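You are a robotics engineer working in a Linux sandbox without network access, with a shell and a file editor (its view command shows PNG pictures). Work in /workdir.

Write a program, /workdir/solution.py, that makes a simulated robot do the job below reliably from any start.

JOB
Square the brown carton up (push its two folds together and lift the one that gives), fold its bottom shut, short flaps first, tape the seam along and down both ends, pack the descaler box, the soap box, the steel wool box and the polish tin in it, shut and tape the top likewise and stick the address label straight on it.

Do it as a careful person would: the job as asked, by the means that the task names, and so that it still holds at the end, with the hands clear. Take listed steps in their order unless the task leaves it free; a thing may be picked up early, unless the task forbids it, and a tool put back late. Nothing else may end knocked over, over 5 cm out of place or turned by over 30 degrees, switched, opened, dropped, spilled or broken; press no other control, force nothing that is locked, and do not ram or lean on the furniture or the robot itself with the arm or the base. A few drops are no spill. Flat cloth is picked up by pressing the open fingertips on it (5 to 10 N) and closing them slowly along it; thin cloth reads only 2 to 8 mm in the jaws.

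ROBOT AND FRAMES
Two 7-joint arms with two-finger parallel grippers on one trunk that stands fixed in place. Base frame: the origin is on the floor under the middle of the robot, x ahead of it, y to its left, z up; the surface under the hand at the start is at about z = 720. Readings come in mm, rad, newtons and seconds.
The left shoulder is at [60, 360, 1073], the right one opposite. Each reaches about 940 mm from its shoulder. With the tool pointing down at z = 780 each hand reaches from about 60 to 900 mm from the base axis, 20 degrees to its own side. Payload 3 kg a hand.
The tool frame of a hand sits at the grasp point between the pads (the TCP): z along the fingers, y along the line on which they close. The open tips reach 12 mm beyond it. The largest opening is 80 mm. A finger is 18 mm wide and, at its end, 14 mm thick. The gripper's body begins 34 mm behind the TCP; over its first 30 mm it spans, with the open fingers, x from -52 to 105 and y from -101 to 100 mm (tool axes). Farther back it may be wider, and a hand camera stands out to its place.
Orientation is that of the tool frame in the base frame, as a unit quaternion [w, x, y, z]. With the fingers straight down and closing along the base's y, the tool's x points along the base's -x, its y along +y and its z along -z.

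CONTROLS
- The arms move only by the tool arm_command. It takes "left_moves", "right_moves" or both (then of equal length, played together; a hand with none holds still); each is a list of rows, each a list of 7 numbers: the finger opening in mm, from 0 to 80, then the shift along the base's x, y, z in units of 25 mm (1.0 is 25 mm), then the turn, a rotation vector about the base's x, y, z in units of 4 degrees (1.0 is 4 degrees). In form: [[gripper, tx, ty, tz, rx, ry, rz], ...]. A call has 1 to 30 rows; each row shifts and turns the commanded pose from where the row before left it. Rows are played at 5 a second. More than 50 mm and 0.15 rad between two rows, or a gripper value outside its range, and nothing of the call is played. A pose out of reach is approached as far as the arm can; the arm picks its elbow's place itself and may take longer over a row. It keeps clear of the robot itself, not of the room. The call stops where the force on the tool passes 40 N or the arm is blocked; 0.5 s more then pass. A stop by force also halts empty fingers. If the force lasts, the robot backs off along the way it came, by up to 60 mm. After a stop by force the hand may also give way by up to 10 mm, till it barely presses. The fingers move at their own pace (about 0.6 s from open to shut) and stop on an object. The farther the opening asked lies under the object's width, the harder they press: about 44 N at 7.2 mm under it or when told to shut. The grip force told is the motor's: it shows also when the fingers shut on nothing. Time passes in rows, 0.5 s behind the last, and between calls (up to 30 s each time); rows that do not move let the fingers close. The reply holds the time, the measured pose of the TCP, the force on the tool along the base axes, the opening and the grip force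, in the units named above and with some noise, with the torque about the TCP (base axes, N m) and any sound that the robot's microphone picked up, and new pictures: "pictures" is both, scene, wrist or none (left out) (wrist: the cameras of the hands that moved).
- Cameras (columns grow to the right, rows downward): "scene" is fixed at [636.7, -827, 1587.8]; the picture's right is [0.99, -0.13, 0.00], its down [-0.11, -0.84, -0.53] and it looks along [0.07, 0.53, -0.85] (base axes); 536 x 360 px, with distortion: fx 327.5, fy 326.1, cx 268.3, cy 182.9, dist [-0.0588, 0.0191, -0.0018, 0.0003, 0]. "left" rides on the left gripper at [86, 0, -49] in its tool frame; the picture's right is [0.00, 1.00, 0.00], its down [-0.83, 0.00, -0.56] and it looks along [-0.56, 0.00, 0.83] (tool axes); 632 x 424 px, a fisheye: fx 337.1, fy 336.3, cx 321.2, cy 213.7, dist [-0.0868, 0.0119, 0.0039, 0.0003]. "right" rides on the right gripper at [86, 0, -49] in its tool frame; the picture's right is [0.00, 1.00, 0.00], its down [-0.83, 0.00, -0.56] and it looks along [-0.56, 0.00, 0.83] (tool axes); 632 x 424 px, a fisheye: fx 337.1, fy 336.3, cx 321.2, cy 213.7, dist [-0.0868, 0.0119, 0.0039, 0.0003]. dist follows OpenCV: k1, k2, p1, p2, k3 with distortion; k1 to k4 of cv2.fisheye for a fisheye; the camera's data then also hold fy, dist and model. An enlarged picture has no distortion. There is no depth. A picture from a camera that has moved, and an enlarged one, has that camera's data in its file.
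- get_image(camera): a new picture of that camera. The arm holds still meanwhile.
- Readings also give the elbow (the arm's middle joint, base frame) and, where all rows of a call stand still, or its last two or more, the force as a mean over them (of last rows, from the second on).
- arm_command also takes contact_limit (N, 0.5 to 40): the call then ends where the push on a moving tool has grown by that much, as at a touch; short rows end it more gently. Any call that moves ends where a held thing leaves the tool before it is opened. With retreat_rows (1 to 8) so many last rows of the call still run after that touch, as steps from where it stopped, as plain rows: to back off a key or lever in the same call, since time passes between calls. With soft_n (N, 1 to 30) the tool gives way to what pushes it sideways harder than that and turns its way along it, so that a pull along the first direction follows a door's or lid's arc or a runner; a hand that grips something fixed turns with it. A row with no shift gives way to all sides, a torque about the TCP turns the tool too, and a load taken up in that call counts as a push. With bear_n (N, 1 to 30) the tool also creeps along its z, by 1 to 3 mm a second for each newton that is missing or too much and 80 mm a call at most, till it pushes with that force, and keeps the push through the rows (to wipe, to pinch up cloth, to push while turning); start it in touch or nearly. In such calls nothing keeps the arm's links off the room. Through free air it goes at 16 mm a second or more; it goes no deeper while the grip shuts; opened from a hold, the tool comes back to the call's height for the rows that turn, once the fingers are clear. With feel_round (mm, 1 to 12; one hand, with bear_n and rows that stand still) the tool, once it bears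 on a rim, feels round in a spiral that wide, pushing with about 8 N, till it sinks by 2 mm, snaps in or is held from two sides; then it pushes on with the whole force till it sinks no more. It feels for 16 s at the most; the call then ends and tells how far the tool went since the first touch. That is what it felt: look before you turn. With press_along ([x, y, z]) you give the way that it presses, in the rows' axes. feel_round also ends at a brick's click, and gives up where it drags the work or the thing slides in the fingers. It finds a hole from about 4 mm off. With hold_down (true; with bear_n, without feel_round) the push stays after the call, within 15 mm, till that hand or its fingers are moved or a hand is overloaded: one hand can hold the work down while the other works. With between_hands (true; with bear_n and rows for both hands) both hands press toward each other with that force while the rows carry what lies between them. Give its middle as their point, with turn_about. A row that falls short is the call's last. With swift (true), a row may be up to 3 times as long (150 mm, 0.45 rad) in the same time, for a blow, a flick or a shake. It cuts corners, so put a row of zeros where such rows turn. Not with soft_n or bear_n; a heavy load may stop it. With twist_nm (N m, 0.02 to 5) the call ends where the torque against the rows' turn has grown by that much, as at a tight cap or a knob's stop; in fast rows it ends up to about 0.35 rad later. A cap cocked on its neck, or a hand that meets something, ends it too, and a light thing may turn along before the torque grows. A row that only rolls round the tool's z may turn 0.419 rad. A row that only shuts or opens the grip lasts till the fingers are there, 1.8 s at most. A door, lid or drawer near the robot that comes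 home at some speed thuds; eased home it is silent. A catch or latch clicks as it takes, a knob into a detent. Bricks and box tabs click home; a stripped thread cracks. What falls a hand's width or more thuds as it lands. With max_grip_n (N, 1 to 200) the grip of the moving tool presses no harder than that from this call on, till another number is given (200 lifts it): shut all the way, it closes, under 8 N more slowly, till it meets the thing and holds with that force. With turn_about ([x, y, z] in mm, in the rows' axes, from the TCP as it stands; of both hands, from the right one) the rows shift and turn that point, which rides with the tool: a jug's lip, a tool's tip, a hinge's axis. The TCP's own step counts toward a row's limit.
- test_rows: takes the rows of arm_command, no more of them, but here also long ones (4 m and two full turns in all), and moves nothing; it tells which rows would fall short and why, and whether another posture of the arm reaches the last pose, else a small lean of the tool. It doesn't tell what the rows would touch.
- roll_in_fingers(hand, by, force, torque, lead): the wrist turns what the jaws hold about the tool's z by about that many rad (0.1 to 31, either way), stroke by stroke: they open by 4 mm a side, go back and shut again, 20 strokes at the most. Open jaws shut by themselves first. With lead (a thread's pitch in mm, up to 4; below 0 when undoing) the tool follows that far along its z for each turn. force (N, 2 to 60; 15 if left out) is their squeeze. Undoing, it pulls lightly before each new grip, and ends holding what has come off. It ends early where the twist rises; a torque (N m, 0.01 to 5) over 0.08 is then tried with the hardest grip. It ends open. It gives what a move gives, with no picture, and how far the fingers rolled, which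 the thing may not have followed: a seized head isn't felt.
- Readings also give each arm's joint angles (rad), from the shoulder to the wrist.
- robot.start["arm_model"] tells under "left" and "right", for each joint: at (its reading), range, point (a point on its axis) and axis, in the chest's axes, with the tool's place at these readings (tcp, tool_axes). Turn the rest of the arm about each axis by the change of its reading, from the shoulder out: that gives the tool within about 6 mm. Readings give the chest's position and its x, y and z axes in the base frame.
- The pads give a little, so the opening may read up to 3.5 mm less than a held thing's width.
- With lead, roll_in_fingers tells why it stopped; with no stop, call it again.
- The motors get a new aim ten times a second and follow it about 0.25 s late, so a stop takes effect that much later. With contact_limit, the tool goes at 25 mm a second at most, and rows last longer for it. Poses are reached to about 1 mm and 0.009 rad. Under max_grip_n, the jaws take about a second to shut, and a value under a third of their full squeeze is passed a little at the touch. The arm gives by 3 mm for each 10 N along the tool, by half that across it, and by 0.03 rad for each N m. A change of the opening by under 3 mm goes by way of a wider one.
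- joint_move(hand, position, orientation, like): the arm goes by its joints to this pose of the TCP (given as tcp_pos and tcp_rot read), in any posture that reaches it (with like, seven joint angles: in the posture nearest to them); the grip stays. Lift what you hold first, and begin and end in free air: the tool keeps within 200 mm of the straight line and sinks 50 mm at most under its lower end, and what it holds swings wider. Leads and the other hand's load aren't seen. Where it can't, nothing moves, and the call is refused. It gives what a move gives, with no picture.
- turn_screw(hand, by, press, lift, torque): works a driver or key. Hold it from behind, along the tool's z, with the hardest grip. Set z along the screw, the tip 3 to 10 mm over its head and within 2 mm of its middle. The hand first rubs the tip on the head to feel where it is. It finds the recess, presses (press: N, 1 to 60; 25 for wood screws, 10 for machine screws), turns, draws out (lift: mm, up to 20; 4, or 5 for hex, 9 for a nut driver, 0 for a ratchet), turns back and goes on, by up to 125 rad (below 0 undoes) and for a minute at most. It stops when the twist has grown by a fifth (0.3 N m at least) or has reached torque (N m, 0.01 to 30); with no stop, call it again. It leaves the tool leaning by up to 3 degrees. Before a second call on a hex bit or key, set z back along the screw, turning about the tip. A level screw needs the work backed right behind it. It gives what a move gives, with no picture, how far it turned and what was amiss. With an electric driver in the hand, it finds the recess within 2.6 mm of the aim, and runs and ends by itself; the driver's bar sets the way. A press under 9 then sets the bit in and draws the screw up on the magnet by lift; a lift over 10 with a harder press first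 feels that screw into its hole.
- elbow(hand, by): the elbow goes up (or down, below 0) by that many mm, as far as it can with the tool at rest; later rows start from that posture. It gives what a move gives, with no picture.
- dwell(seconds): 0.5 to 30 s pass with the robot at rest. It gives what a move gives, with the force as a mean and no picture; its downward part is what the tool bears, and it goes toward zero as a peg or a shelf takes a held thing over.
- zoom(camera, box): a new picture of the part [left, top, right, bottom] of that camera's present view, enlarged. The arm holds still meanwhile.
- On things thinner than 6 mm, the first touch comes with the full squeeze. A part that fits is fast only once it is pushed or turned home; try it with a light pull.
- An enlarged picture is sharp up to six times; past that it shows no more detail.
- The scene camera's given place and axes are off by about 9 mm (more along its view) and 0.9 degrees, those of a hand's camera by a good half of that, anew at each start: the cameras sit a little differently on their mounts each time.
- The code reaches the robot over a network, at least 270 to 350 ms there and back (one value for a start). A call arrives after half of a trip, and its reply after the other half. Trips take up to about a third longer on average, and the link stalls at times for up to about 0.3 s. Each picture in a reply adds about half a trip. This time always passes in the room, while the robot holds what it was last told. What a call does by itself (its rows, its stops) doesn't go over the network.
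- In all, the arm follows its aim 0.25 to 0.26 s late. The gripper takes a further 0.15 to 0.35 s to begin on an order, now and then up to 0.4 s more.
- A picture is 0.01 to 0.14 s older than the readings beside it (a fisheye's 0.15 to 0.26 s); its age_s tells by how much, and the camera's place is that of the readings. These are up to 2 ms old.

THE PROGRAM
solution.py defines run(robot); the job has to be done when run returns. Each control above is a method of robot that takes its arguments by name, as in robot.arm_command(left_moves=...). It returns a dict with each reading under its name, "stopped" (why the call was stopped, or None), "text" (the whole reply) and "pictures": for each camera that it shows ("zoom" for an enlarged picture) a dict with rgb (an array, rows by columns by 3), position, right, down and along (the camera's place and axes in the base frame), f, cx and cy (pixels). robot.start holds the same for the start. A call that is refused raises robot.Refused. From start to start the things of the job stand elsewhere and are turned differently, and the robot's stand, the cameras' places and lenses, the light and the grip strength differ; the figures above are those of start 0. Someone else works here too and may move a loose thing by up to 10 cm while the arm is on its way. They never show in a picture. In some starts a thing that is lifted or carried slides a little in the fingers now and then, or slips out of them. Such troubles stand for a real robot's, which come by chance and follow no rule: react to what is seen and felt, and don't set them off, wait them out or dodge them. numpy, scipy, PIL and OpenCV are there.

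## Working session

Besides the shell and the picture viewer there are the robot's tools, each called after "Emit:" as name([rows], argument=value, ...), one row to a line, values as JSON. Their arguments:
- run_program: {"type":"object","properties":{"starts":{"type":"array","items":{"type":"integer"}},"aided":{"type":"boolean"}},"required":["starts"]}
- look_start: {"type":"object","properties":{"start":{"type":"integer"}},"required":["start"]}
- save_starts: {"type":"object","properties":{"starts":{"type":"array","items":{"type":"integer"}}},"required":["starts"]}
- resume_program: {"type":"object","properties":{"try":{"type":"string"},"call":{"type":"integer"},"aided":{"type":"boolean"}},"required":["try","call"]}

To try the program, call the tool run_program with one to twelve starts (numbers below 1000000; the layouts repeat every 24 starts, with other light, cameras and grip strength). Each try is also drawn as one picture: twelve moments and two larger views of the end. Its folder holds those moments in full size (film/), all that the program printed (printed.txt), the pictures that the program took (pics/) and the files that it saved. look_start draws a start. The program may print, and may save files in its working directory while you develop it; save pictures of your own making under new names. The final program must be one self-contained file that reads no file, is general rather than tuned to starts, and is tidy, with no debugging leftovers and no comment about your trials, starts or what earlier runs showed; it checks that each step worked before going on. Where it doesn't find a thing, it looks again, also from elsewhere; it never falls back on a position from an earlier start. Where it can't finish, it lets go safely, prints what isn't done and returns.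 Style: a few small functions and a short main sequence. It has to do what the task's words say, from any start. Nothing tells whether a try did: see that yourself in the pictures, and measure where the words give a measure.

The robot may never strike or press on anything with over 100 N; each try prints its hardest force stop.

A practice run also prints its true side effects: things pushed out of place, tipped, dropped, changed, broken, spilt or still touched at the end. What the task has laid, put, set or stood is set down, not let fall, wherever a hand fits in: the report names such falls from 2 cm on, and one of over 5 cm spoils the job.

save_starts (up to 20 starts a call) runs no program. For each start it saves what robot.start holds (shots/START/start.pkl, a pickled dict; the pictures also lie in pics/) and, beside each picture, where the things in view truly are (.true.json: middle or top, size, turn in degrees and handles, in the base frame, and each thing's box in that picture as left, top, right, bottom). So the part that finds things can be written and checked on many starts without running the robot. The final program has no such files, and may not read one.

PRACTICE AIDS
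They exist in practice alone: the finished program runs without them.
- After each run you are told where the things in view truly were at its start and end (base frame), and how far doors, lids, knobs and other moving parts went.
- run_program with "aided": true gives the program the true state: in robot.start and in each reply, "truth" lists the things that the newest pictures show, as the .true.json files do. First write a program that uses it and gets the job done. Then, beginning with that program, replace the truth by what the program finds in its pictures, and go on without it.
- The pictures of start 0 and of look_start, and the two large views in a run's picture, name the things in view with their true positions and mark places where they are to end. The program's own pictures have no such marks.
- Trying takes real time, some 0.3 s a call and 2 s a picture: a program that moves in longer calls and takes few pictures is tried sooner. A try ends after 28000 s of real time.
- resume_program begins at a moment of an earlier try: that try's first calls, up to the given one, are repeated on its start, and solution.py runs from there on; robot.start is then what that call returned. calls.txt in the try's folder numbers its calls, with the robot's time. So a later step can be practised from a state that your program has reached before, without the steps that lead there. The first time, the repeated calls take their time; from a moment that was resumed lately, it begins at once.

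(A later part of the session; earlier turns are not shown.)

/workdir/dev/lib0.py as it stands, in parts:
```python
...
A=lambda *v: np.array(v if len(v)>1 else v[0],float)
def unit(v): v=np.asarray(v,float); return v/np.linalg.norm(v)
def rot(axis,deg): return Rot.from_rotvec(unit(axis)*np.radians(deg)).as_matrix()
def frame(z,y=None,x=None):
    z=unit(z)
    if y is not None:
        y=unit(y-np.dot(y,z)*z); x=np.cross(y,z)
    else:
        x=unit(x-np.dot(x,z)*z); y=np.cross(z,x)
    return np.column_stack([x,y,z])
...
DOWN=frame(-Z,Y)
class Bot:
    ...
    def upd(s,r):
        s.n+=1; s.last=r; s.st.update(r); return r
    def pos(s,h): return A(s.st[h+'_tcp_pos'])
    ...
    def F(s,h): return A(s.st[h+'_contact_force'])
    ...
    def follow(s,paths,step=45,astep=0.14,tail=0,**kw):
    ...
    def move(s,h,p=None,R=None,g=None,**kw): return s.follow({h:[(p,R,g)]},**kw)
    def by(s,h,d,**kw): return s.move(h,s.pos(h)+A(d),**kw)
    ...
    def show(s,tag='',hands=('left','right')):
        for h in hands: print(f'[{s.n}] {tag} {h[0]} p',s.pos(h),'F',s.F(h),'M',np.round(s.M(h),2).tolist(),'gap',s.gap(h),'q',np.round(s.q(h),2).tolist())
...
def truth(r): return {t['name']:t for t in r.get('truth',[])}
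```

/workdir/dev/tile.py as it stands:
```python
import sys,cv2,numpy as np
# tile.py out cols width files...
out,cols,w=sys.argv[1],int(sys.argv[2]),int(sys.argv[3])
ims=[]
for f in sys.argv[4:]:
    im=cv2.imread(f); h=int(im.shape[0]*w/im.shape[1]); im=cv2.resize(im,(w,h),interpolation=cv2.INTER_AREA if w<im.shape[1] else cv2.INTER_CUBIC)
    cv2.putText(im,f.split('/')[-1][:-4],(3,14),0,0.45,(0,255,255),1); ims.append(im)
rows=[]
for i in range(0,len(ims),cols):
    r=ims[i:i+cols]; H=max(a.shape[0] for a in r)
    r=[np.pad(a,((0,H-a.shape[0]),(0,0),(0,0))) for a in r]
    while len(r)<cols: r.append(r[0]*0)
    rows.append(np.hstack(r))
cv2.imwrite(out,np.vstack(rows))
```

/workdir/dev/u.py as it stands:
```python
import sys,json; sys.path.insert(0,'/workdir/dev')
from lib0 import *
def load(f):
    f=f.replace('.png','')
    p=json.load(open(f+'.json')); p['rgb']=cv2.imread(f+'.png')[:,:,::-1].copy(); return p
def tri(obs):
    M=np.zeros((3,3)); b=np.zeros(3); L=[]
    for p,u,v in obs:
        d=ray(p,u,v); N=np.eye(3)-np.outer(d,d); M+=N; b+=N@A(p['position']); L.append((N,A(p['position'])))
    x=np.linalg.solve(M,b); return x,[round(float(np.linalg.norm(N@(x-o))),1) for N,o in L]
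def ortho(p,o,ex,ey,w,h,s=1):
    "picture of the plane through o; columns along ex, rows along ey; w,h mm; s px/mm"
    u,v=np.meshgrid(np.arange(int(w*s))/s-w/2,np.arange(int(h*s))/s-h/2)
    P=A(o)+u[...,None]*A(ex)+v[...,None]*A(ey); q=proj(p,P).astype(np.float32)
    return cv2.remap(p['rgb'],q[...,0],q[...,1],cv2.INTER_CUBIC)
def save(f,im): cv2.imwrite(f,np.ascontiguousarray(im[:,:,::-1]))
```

View /workdir/view/a.png

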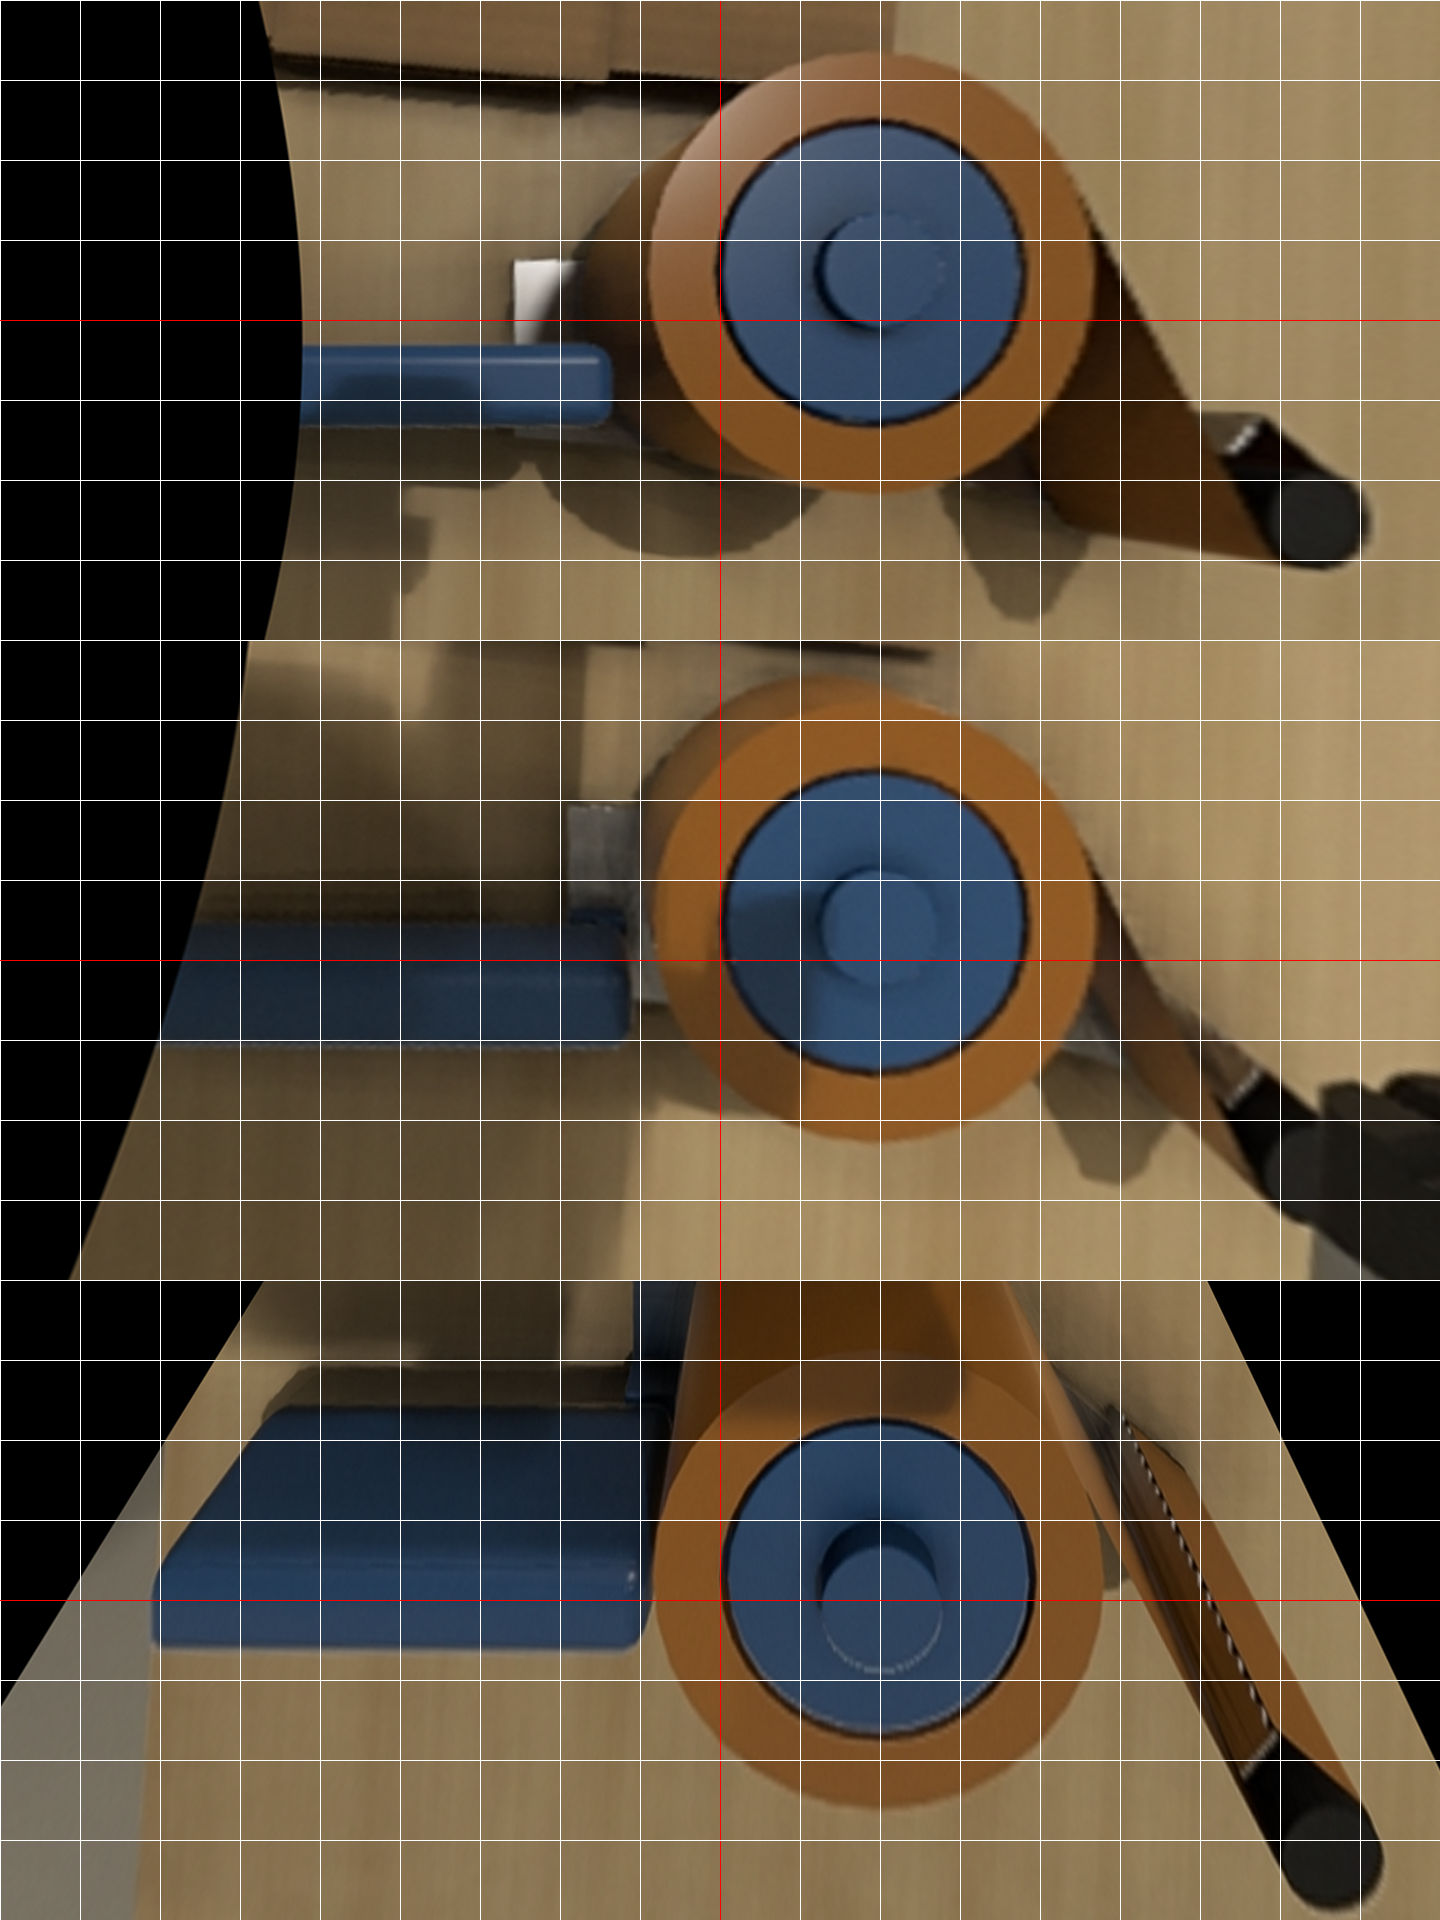

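```bash
cd /workdir; cat > dev/e1.py <<'E'
def run(robot):
    b=Bot(robot); T=truth(robot.start); P=[]
    R1=rot(Y,15)@DOWN
    for pl,pr in (((640,60,1100),(640,-350,1100)),((640,-60,1100),(620,-600,1100))):
        r=b.follow({'left':[(pl,R1,80)],'right':[(pr,R1,80)]},pictures='both',tail=2)
        T.update(truth(r)); P.append(r['pictures'])
    pickle.dump((T,P),open('survey.pkl','wb'))
E
cat dev/lib0.py dev/e1.py > solution.py
```

```text
(no output)
```

Emit:
run_program(starts=[21], aided=true)

```text
start 21: the program ran to its end; ended at 5 s after 2 calls; force stops 0; side effects: none; picture: runs/007_start21/film.png
truly, at the start (base frame, mm): brown carton middle [710.0, -250.0, 722.0], turned -90.0 degrees; descaler box middle [735.0, 70.0, 751.0], turned 0.0 degrees; brown carton inside top [665.0, -250.0, 808.0], turned -90.0 degrees; soap box middle [625.0, 70.0, 742.0], turned 0.0 degrees; steel wool box middle [735.0, -22.0, 747.0], turned 0.0 degrees; polish tin middle [625.0, -22.0, 741.0], turned -90.0 degrees; address label middle [884.0, 25.0, 795.0], turned -90.0 degrees; brown carton back bottom flap middle [616.0, -420.0, 732.0], turned to 0.0 degrees (shut 90.0, open 0.0); brown carton back wall middle [710.0, -420.0, 732.0], turned to 178.0 degrees (shut 90.0, open 0.0); grey board middle [680.0, 25.0, 723.0], turned -90.0 degrees; brown carton front bottom flap middle [616.0, -250.0, 722.0], turned to 0.0 degrees (shut 90.0, open 0.0); brown carton left bottom flap middle [620.0, -215.0, 729.0], turned to 0.0 degrees (shut 90.0, open 0.0); brown carton left wall middle [710.0, -215.0, 729.0], turned to 2.0 degrees (shut 90.0, open 0.0); brown carton back top flap middle [804.0, -420.0, 732.0], turned to 0.0 degrees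 (shut 90.0, open 0.0); orange t-shirt middle [678.0, 315.0, 751.0]; brown carton front top flap middle [804.0, -250.0, 722.0], turned to 0.0 degrees (shut 90.0, open 0.0)
truly, at the end (base frame, mm): descaler box middle [735.0, 70.0, 751.0], turned 0.0 degrees; brown carton inside top [665.0, -250.0, 808.0], turned -90.0 degrees; soap box middle [625.0, 70.0, 742.0], turned 0.0 degrees; steel wool box middle [735.0, -22.0, 747.0], turned 0.0 degrees; polish tin middle [625.0, -22.0, 741.0], turned -90.0 degrees; address label middle [884.0, 25.0, 795.0], turned -90.0 degrees; blue tape gun middle [740.0, -665.0, 749.0], turned 10.0 degrees; grey board middle [680.0, 25.0, 723.0], turned -90.0 degrees; brown carton left bottom flap middle [620.0, -215.0, 729.0], turned to 0.0 degrees (shut 90.0, open 0.0); brown carton left wall middle [710.0, -215.0, 729.0], turned to 2.0 degrees (shut 90.0, open 0.0); brown carton back bottom flap middle [616.0, -420.0, 732.0], turned to 0.0 degrees (shut 90.0, open 0.0); brown carton back wall middle [710.0, -420.0, 732.0], turned to 178.0 degrees (shut 90.0, open 0.0); brown carton front bottom flap middle [616.0, -250.0, 722.0], turned to 0.0 degrees (shut 90.0, open 0.0); brown carton left top flap middle [800.0, -215.0, 729.0], turned to 0.0 degrees (shut 90.0, open 0.0); label feeder middle [910.0, 25.0, 757.0], turned -90.0 degrees; brown carton back top flap middle [804.0, -420.0, 732.0], turned to 0.0 degrees (shut 90.0, open 0.0)
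truly, parts that move: brown carton back bottom flap turns from 90 (shut) to 0 (open) degrees: 0 at the start, 0 to 0 on the way, 0 at the end; brown carton back wall turns from 90 (shut) to 0 (open) degrees: 178 at the start, 178 to 178 on the way, 178 at the end; brown carton front bottom flap turns from 90 (shut) to 0 (open) degrees: 0 at the start, 0 to 0 on the way, 0 at the end; brown carton left bottom flap turns from 90 (shut) to 0 (open) degrees: 0 at the start, 0 to 0 on the way, 0 at the end; brown carton left wall turns from 90 (shut) to 0 (open) degrees: 2 at the start, 2 to 2 on the way, 2 at the end; brown carton back top flap turns from 90 (shut) to 0 (open) degrees: 0 at the start, 0 to 0 on the way, 0 at the end; brown carton front top flap turns from 90 (shut) to 0 (open) degrees: 0 at the start, 0 to 0 on the way, 0 at the end; brown carton left top flap turns from 90 (shut) to 0 (open) degrees: 0 at the start, 0 to 0 on the way, 0 at the end
```

View /workdir/runs/007_start21/film.png

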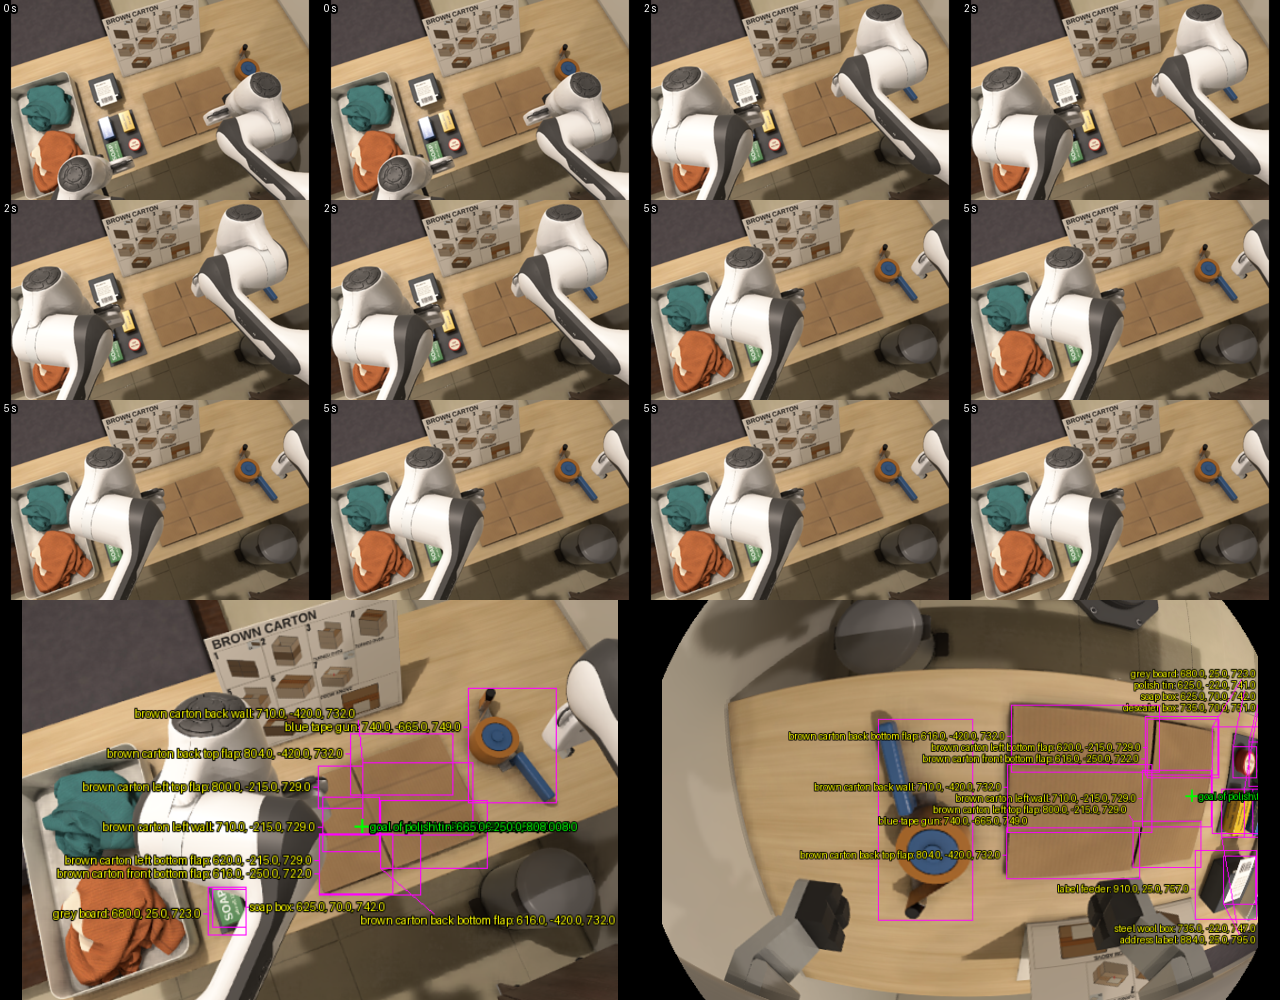

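```bash
cd /workdir; ls runs/007_start21 runs/007_start21/pics; python3 dev/tile.py view/a.png 2 632 runs/007_start21/pics/00[12]_{right,left}.png
```

```text
runs/007_start21:
calls.txt
film
film.png
pics
printed.txt
solution.py
survey.pkl

runs/007_start21/pics:
000_left.json
000_left.png
000_right.json
000_right.png
000_scene.json
000_scene.png
001_left.json
001_left.png
001_right.json
001_right.png
001_scene.json
001_scene.png
002_left.json
002_left.png
002_right.json
002_right.png
002_scene.json
002_scene.png
```

View /workdir/view/a.png

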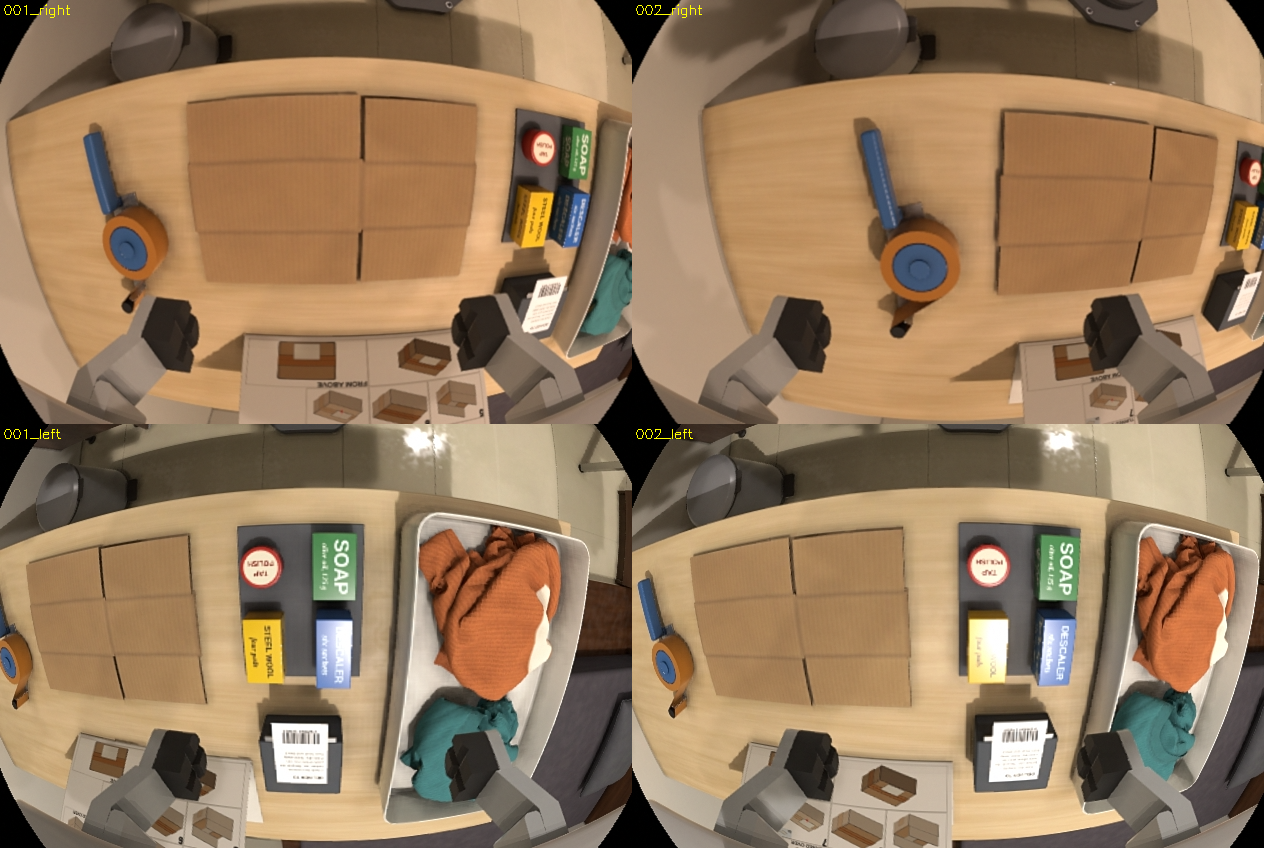

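```bash
cd /workdir; cat > dev/kin.py <<'E'
import sys,pickle; sys.path.insert(0,'/workdir/dev')
from lib0 import *
_s=pickle.load(open('/workdir/shots/0/start.pkl','rb'))
def rodr(a,t):
    K=np.array([[0,-a[2],a[1]],[a[2],0,-a[0]],[-a[1],a[0],0]]); return np.eye(3)+np.sin(t)*K+(1-np.cos(t))*K@K
class Arm:
    def __init__(s,h):
        m=_s['arm_model'][h]; s.h=h; s.at=A(m['at']); s.lo,s.hi=A(m['range']).T; s.pt=A(m['point'])+A(0,0,1073); s.ax=[unit(a) for a in m['axis']]
        s.tcp=A(m['tcp'])+A(0,0,1073); s.Rt=A(m['tool_axes']).T
    def fk(s,q):
        R=np.eye(3); t=np.zeros(3); P=[];W=[]
        for i in range(7):
            P.append(R@s.pt[i]+t); W.append(R@s.ax[i]); Ri=rodr(s.ax[i],q[i]-s.at[i])
            t=t+R@(s.pt[i]-Ri@s.pt[i]); R=R@Ri
        return R@s.tcp+t,R@s.Rt,np.array(P),np.array(W)
    def ik(s,p,R,q0=None,it=80):
        q=(s.at if q0 is None else A(q0)).copy(); mid=(s.lo+s.hi)/2; half=(s.hi-s.lo)/2
        for k in range(it):
            x,Rx,P,W=s.fk(q); e=np.r_[(A(p)-x)/300,Rot.from_matrix(R@Rx.T).as_rotvec()]
            if np.abs(e).max()<1e-3 and k>8: break
            J=np.vstack([np.cross(W,x-P).T/300,W.T]); w=np.ones(7)
            for _ in range(2):
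                Jw=J*w; Ji=Jw.T@np.linalg.inv(Jw@Jw.T+1e-3*np.eye(6)); g=-0.15*((q-mid)/half)**7*(k<it-15)
                dq=w*(Ji@e+(np.eye(7)-Ji@Jw)@g); w=np.where(((q<=s.lo)&(dq<0))|((q>=s.hi)&(dq>0)),0,w)
            q=np.clip(q+dq*min(1,0.3/max(np.abs(dq).max(),1e-9)),s.lo,s.hi)
        x,Rx,P,W=s.fk(q)
        return q,np.linalg.norm(A(p)-x)+300*np.linalg.norm(Rot.from_matrix(R@Rx.T).as_rotvec())
    def any(s,p,R,n=8):
        rng=np.random.default_rng(0); best=(None,1e9)
        for i in range(n):
            q0=s.at+(rng.normal(size=7)*A(.4,.3,.6,.3,1.2,.8,1.2) if i else 0); q,e=s.ik(p,R,np.clip(q0,s.lo,s.hi))
            if e<best[1]: best=(q,e)
            if e<2: break
        return best
    def margin(s,q): return np.minimum(q-s.lo,s.hi-q).min()
ARM={h:Arm(h) for h in('left','right')}
if __name__=='__main__':
    print(ARM['right'].fk(A(0.08,1.35,-0.85,1.05,0.63,0.61,0.59))[0])
    L=ARM['left']
    for tilt in (0,20,40,60,80):
      for z in (735,820,920):
        row=[]
        for x in (500,550,600,650,700,750):
            az=None; q=None
            for y in range(0,-600,-20):
                d=unit(A(x-60,y-360,0)); zt=-Z*np.cos(np.radians(tilt))+d*np.sin(np.radians(tilt))
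                q,e=L.ik((x,y,z),frame(zt,x=-d if tilt<1 else Z-d),q) if tilt<1 else L.ik((x,y,z),frame(zt,x=d+Z),q)
                if e>3 and y<-100: break
            row.append(y+20)
        print(tilt,z,row)
E
python3 dev/kin.py
python3 -c "
import sys; sys.path.insert(0,'dev')
from u import *
ims=[]
for i in range(22):
  s=pickle.load(open(f'shots/{i}/start.pkl','rb'))['pictures']
  a,b=[ortho(s[c],(780,-300,725),-Y,-X,1300,700,0.4) for c in ('right','scene')]
  im=np.where(a.sum(2,keepdims=True)>30,a//2+b//2,b) if 0 else b.copy()
  for x in (500,1000): cv2.line(im,(0,int((1130-x)*.4)),(520,int((1130-x)*.4)),(255,0,0),1)
  for y in (0,-400,-800): cv2.line(im,(int((350-y)*.4),0),(int((350-y)*.4),280),(255,0,0),1)
  cv2.putText(im,str(i),(5,20),0,0.7,(255,255,0),2); ims.append(im)
ims+= [ims[0]*0]*2
save('view/a.png',np.vstack([np.hstack(ims[i:i+4]) for i in range(0,24,4)]))
"
```

```text
[ 819.9 -721.2  820.4]
0 735 [-300, -260, -220, -160, -100, -100]
0 820 [-300, -280, -240, -180, -120, -100]
0 920 [-300, -280, -240, -180, -120, -100]
20 735 [-100, -100, -100, -100, -100, -100]
20 820 [-100, -100, -100, -100, -100, -100]
20 920 [-100, -100, -100, -100, -100, -100]
40 735 [-100, -240, -200, -140, -100, -100]
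40 820 [-280, -260, -200, -160, -100, -100]
40 920 [-260, -220, -180, -100, -100, -100]
60 735 [-100, -100, -100, -100, -220, -160]
60 820 [-400, -380, -340, -300, -260, -200]
60 920 [-420, -380, -340, -300, -260, -200]
80 735 [-380, -360, -320, -280, -220, -180]
80 820 [-420, -380, -340, -300, -260, -200]
80 920 [-100, -100, -100, -100, -100, -100]
```

View /workdir/view/a.png

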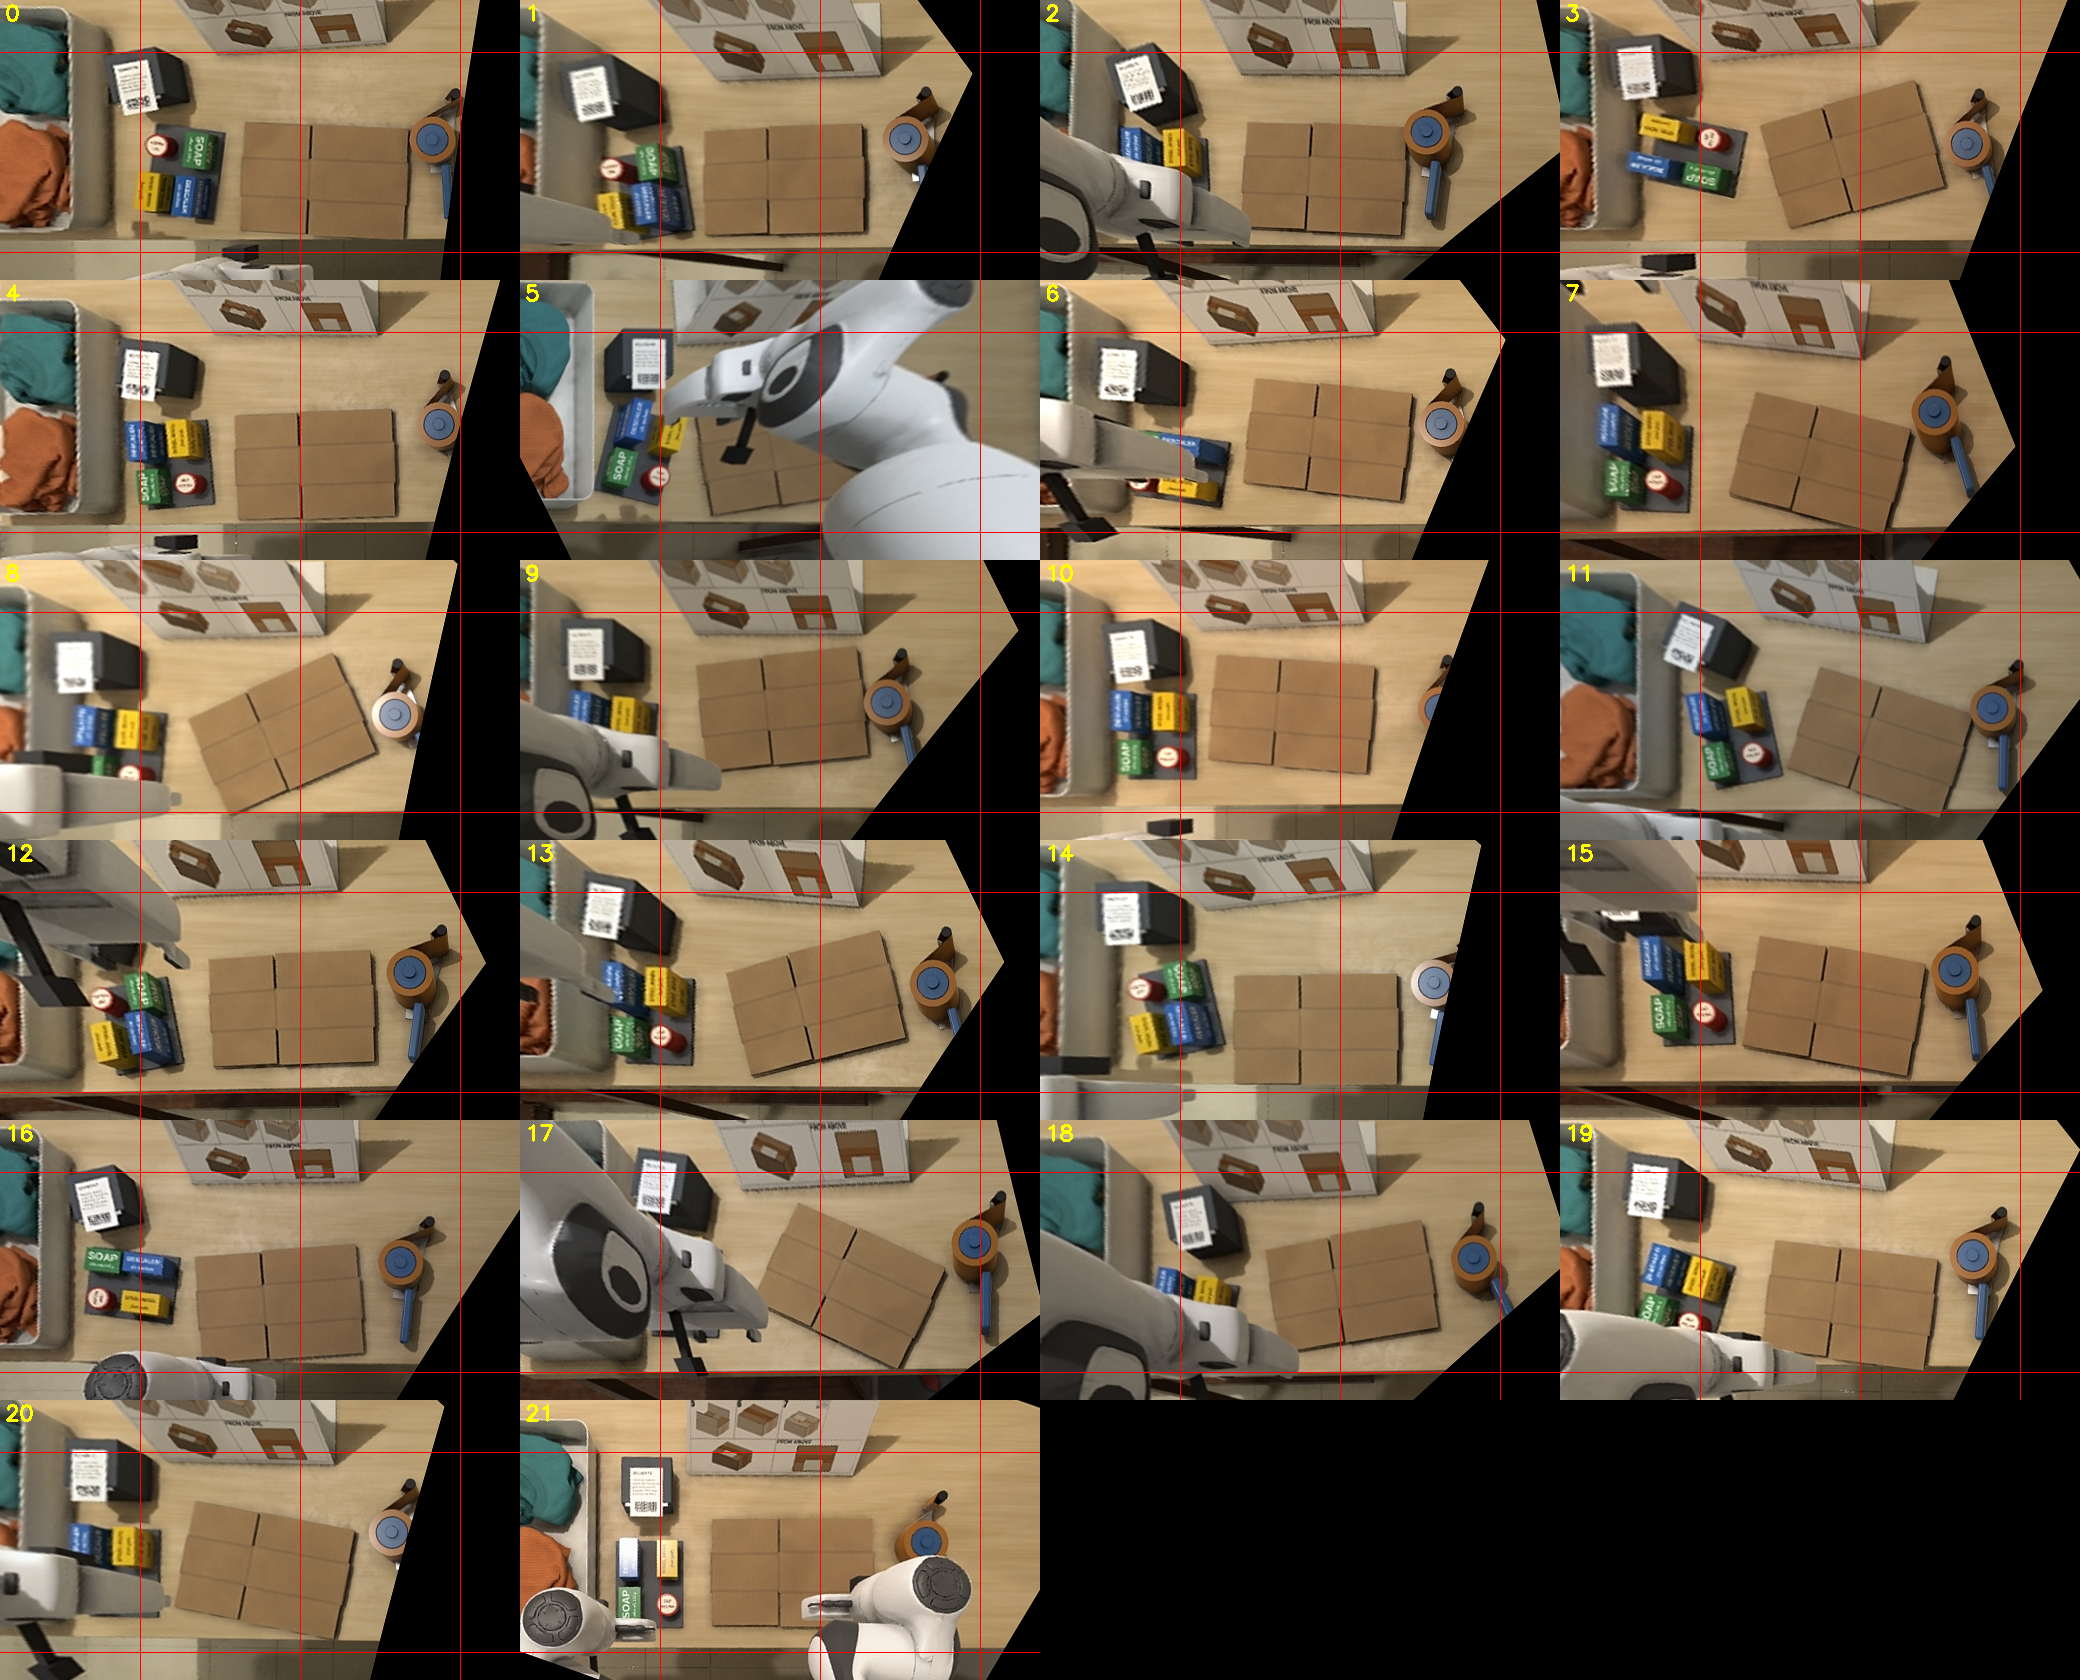

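```bash
cd /workdir; cat >> dev/lib0.py <<'E'
def brief(r,keys=('carton',)):
    out=[]
    for n,t in truth(r).items():
        if not any(k in n for k in keys) or 'inside' in n: continue
        s=n.replace('brown carton','C').replace(' flap','').replace('bottom','B').replace('top','T')
        out.append(f"{s}={t['now']:.0f}" if 'now' in t else f"{s}@{[int(v) for v in t['centre']]} yaw {t.get('yaw')} tilt {t.get('tilt')}")
    print('   T:','; '.join(out))
E
cat > dev/e1.py <<'E'
def run(robot):
    b=Bot(robot); h='right'; l='left'
    b.follow({h:[((710,-335,790),DOWN,80)],l:[((520,0,950),DOWN,0)]})
    r=b.move(h,(710,-335,735),contact_limit=8); print(r['text']); b.show('touch',[h])
    b.move(h,tail=4); b.show('still',[h])
    b.upd(robot.dwell(seconds=1)); b.show('dwell',[h])
    r=b.by(h,(-65,0,0),step=10,bear_n=8); b.show('slide',[h])
    r=b.by(h,(-65,0,0),step=10,bear_n=8,pictures='both'); b.show('slide',[h]); brief(r)
    b.by(h,(0,0,100),g=0,pictures='both'); brief(b.last)
    T=truth(b.last)
E
cat dev/lib0.py dev/e1.py > solution.py
```

```text
(no output)
```

Emit:
run_program(starts=[21], aided=true)

```text
start 21: the program ran to its end; ended at 16 s after 7 calls; force stops 0; side effects: none; picture: runs/008_start21/film.png
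truly, at the start (base frame, mm): brown carton middle [710.0, -250.0, 722.0], turned -90.0 degrees; descaler box middle [735.0, 70.0, 751.0], turned 0.0 degrees; brown carton inside top [665.0, -250.0, 808.0], turned -90.0 degrees; soap box middle [625.0, 70.0, 742.0], turned 0.0 degrees; steel wool box middle [735.0, -22.0, 747.0], turned 0.0 degrees; polish tin middle [625.0, -22.0, 741.0], turned -90.0 degrees; address label middle [884.0, 25.0, 795.0], turned -90.0 degrees; brown carton back bottom flap middle [616.0, -420.0, 732.0], turned to 0.0 degrees (shut 90.0, open 0.0); brown carton back wall middle [710.0, -420.0, 732.0], turned to 178.0 degrees (shut 90.0, open 0.0); grey board middle [680.0, 25.0, 723.0], turned -90.0 degrees; brown carton front bottom flap middle [616.0, -250.0, 722.0], turned to 0.0 degrees (shut 90.0, open 0.0); brown carton left bottom flap middle [620.0, -215.0, 729.0], turned to 0.0 degrees (shut 90.0, open 0.0); brown carton left wall middle [710.0, -215.0, 729.0], turned to 2.0 degrees (shut 90.0, open 0.0); brown carton back top flap middle [804.0, -420.0, 732.0], turned to 0.0 degrees (shut 90.0, open 0.0); orange t-shirt middle [678.0, 315.0, 751.0]; brown carton front top flap middle [804.0, -250.0, 722.0], turned to 0.0 degrees (shut 90.0, open 0.0)
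truly, at the end (base frame, mm): brown carton middle [592.0, -250.0, 722.0], turned -89.0 degrees; descaler box middle [735.0, 70.0, 751.0], turned 0.0 degrees; brown carton inside top [547.0, -250.0, 808.0], turned -89.0 degrees; soap box middle [625.0, 70.0, 742.0], turned 0.0 degrees; steel wool box middle [735.0, -22.0, 747.0], turned 0.0 degrees; polish tin middle [625.0, -22.0, 741.0], turned -90.0 degrees; address label middle [884.0, 25.0, 795.0], turned -90.0 degrees; brown carton back wall middle [594.0, -420.0, 732.0], turned to 178.0 degrees (shut 90.0, open 0.0); brown carton back bottom flap middle [500.0, -421.0, 732.0], turned to 0.0 degrees (shut 90.0, open 0.0); brown carton left wall middle [591.0, -215.0, 729.0], turned to 2.0 degrees (shut 90.0, open 0.0); brown carton front bottom flap middle [498.0, -251.0, 722.0], turned to 0.1 degrees (shut 90.0, open 0.0); brown carton back top flap middle [687.0, -419.0, 732.0], turned to 0.0 degrees (shut 90.0, open 0.0); brown carton left bottom flap middle [501.0, -216.0, 729.0], turned to 0.0 degrees (shut 90.0, open 0.0); brown carton front top flap middle [686.0, -249.0, 722.0], turned to 0.0 degrees (shut 90.0, open 0.0); brown carton left top flap middle [681.0, -214.0, 729.0], turned to 0.0 degrees (shut 90.0, open 0.0); grey board middle [680.0, 25.0, 723.0], turned -90.0 degrees
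truly, parts that move: brown carton back bottom flap turns from 90 (shut) to 0 (open) degrees: 0 at the start, 0 to 0 on the way, 0 at the end; brown carton back wall turns from 90 (shut) to 0 (open) degrees: 178 at the start, 178 to 178 on the way, 178 at the end; brown carton front bottom flap turns from 90 (shut) to 0 (open) degrees: 0 at the start, 0 to 0.1 on the way, 0.1 at the end; brown carton left bottom flap turns from 90 (shut) to 0 (open) degrees: 0 at the start, 0 to 0 on the way, 0 at the end; brown carton left wall turns from 90 (shut) to 0 (open) degrees: 2 at the start, 2 to 2 on the way, 2 at the end; brown carton back top flap turns from 90 (shut) to 0 (open) degrees: 0 at the start, 0 to 0 on the way, 0 at the end; brown carton front top flap turns from 90 (shut) to 0 (open) degrees: 0 at the start, 0 to 0 on the way, 0 at the end; brown carton left top flap turns from 90 (shut) to 0 (open) degrees: 0 at the start, 0 to 0 on the way, 0 at the end
  STOP 2 stopped in row 2 (right hand): the force on the tool changed by as much as was asked; the commanded pose now lies on the row's line, as far along as the tool got
clock: 4.9
left_tcp_pos: [520.6, 0.2, 950.6]
left_tcp_rot: [0.0, 0.0, 1.0, 0.0]
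left_contact_force: [-0.3, 0.3, 0.4]
left_moment: [0.01, 0.03, 0.0]
left_opening: 0.2
left_finger_force: 34.6
left_joint angles: [0.49, 0.257, 0.18, 2.066, -0.061, 0.822, 0.707]
left_elbow: [193.8, 272.6, 1358.2]
right_tcp_pos: [709.7, -335.1, 745.5]
right_tcp_rot: [0.0, 0.0, 1.0, -0.001]
right_contact_force: [-0.3, 0.5, 1.6]
right_moment: [-0.01, -0.02, 0.0]
right_opening: 80.1
right_finger_force: 0.1
right_joint angles: [0.03, 0.81, 0.01, 1.763, -0.016, 0.571, 0.051]
right_elbow: [346.4, -352.8, 1229.9]
right joints allow a turn about the tool's z of: [2.618, -4.189]
chest position: [-0.1, 0.1, 1073.1]
chest axes: [[1.0, 0.0, 0.0], [0.0, 1.0, 0.0], [0.0, 0.0, 1.0]]
stopped in row 2 (right hand): the force on the tool changed by as much as was asked; the commanded pose now lies on the row's line, as far along as the tool got
[2] touch r p [ 709.7 -335.1  745.5] F [-0.3  0.5  1.6] M [-0.01, -0.02, 0.0] gap 80.1 q [0.03, 0.81, 0.01, 1.76, -0.02, 0.57, 0.05]
[3] still r p [ 709.5 -335.   746.5] F [-0.1  0.  -0.8] M [-0.01, 0.01, 0.0] gap 80.1 q [0.03, 0.81, 0.01, 1.76, -0.02, 0.57, 0.05]
[4] dwell r p [ 709.6 -335.   746.6] F [ 1.  -0.8  0.6] M [-0.02, 0.0, 0.01] gap 80.1 q [0.03, 0.81, 0.01, 1.76, -0.02, 0.57, 0.05]
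[5] slide r p [ 646.9 -334.7  745.4] F [ 3.5 -1.3  8.3] M [-0.08, 0.04, 0.05] gap 80.1 q [0.04, 0.68, 0.01, 2.03, -0.02, 0.42, 0.06]
[6] slide r p [ 581.6 -334.8  745.3] F [ 2.8 -0.1  6.9] M [-0.05, 0.0, 0.05] gap 80.1 q [0.04, 0.57, 0.0, 2.27, -0.02, 0.3, 0.06]
   T: C@[592, -250, 722] yaw -89.0 tilt 0; C back wall=178; C back B=0; C front B=0; C left wall=2; C back T=0; C front T=0; C left B=0; C left T=0
   T: C@[592, -250, 722] yaw -89.0 tilt 0; C back wall=178; C back B=0; C left wall=2; C front B=0; C back T=0; C left B=0; C front T=0; C left T=0
```

```bash
cd /workdir; cat > dev/e1.py <<'E'
def run(robot):
    b=Bot(robot); h='right'; l='left'
    Rl=frame(-Z,x=Y); Rr=frame(-Z,x=Y)
    b.follow({h:[((592,-570,850),Rr,0)],l:[((575,-112,850),Rl,0)]})
    b.follow({h:[((592,-565,735),Rr,0)],l:[((575,-112,735),Rl,0)]},step=15,pictures='wrist'); b.show('down')
    r=b.by(h,(0,40,0),contact_limit=6); b.show('touch')
    for i in range(4):
        b.by(h,(0,1.5,0),tail=2); b.show('push',[h])
        if b.F(h)[1]<-12: break
    p0=b.pos(h); 
    for a in (6,12,20,30,40):
        b.move(h,p0+A(0,170*(1-np.cos(np.radians(a))),170*(np.sin(np.radians(a))-.035)),step=4,pictures='both' if a in(12,40) else 'scene',tail=2); b.show(a); brief(b.last)
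E
cat dev/lib0.py dev/e1.py > solution.py
```

```text
(no output)
```

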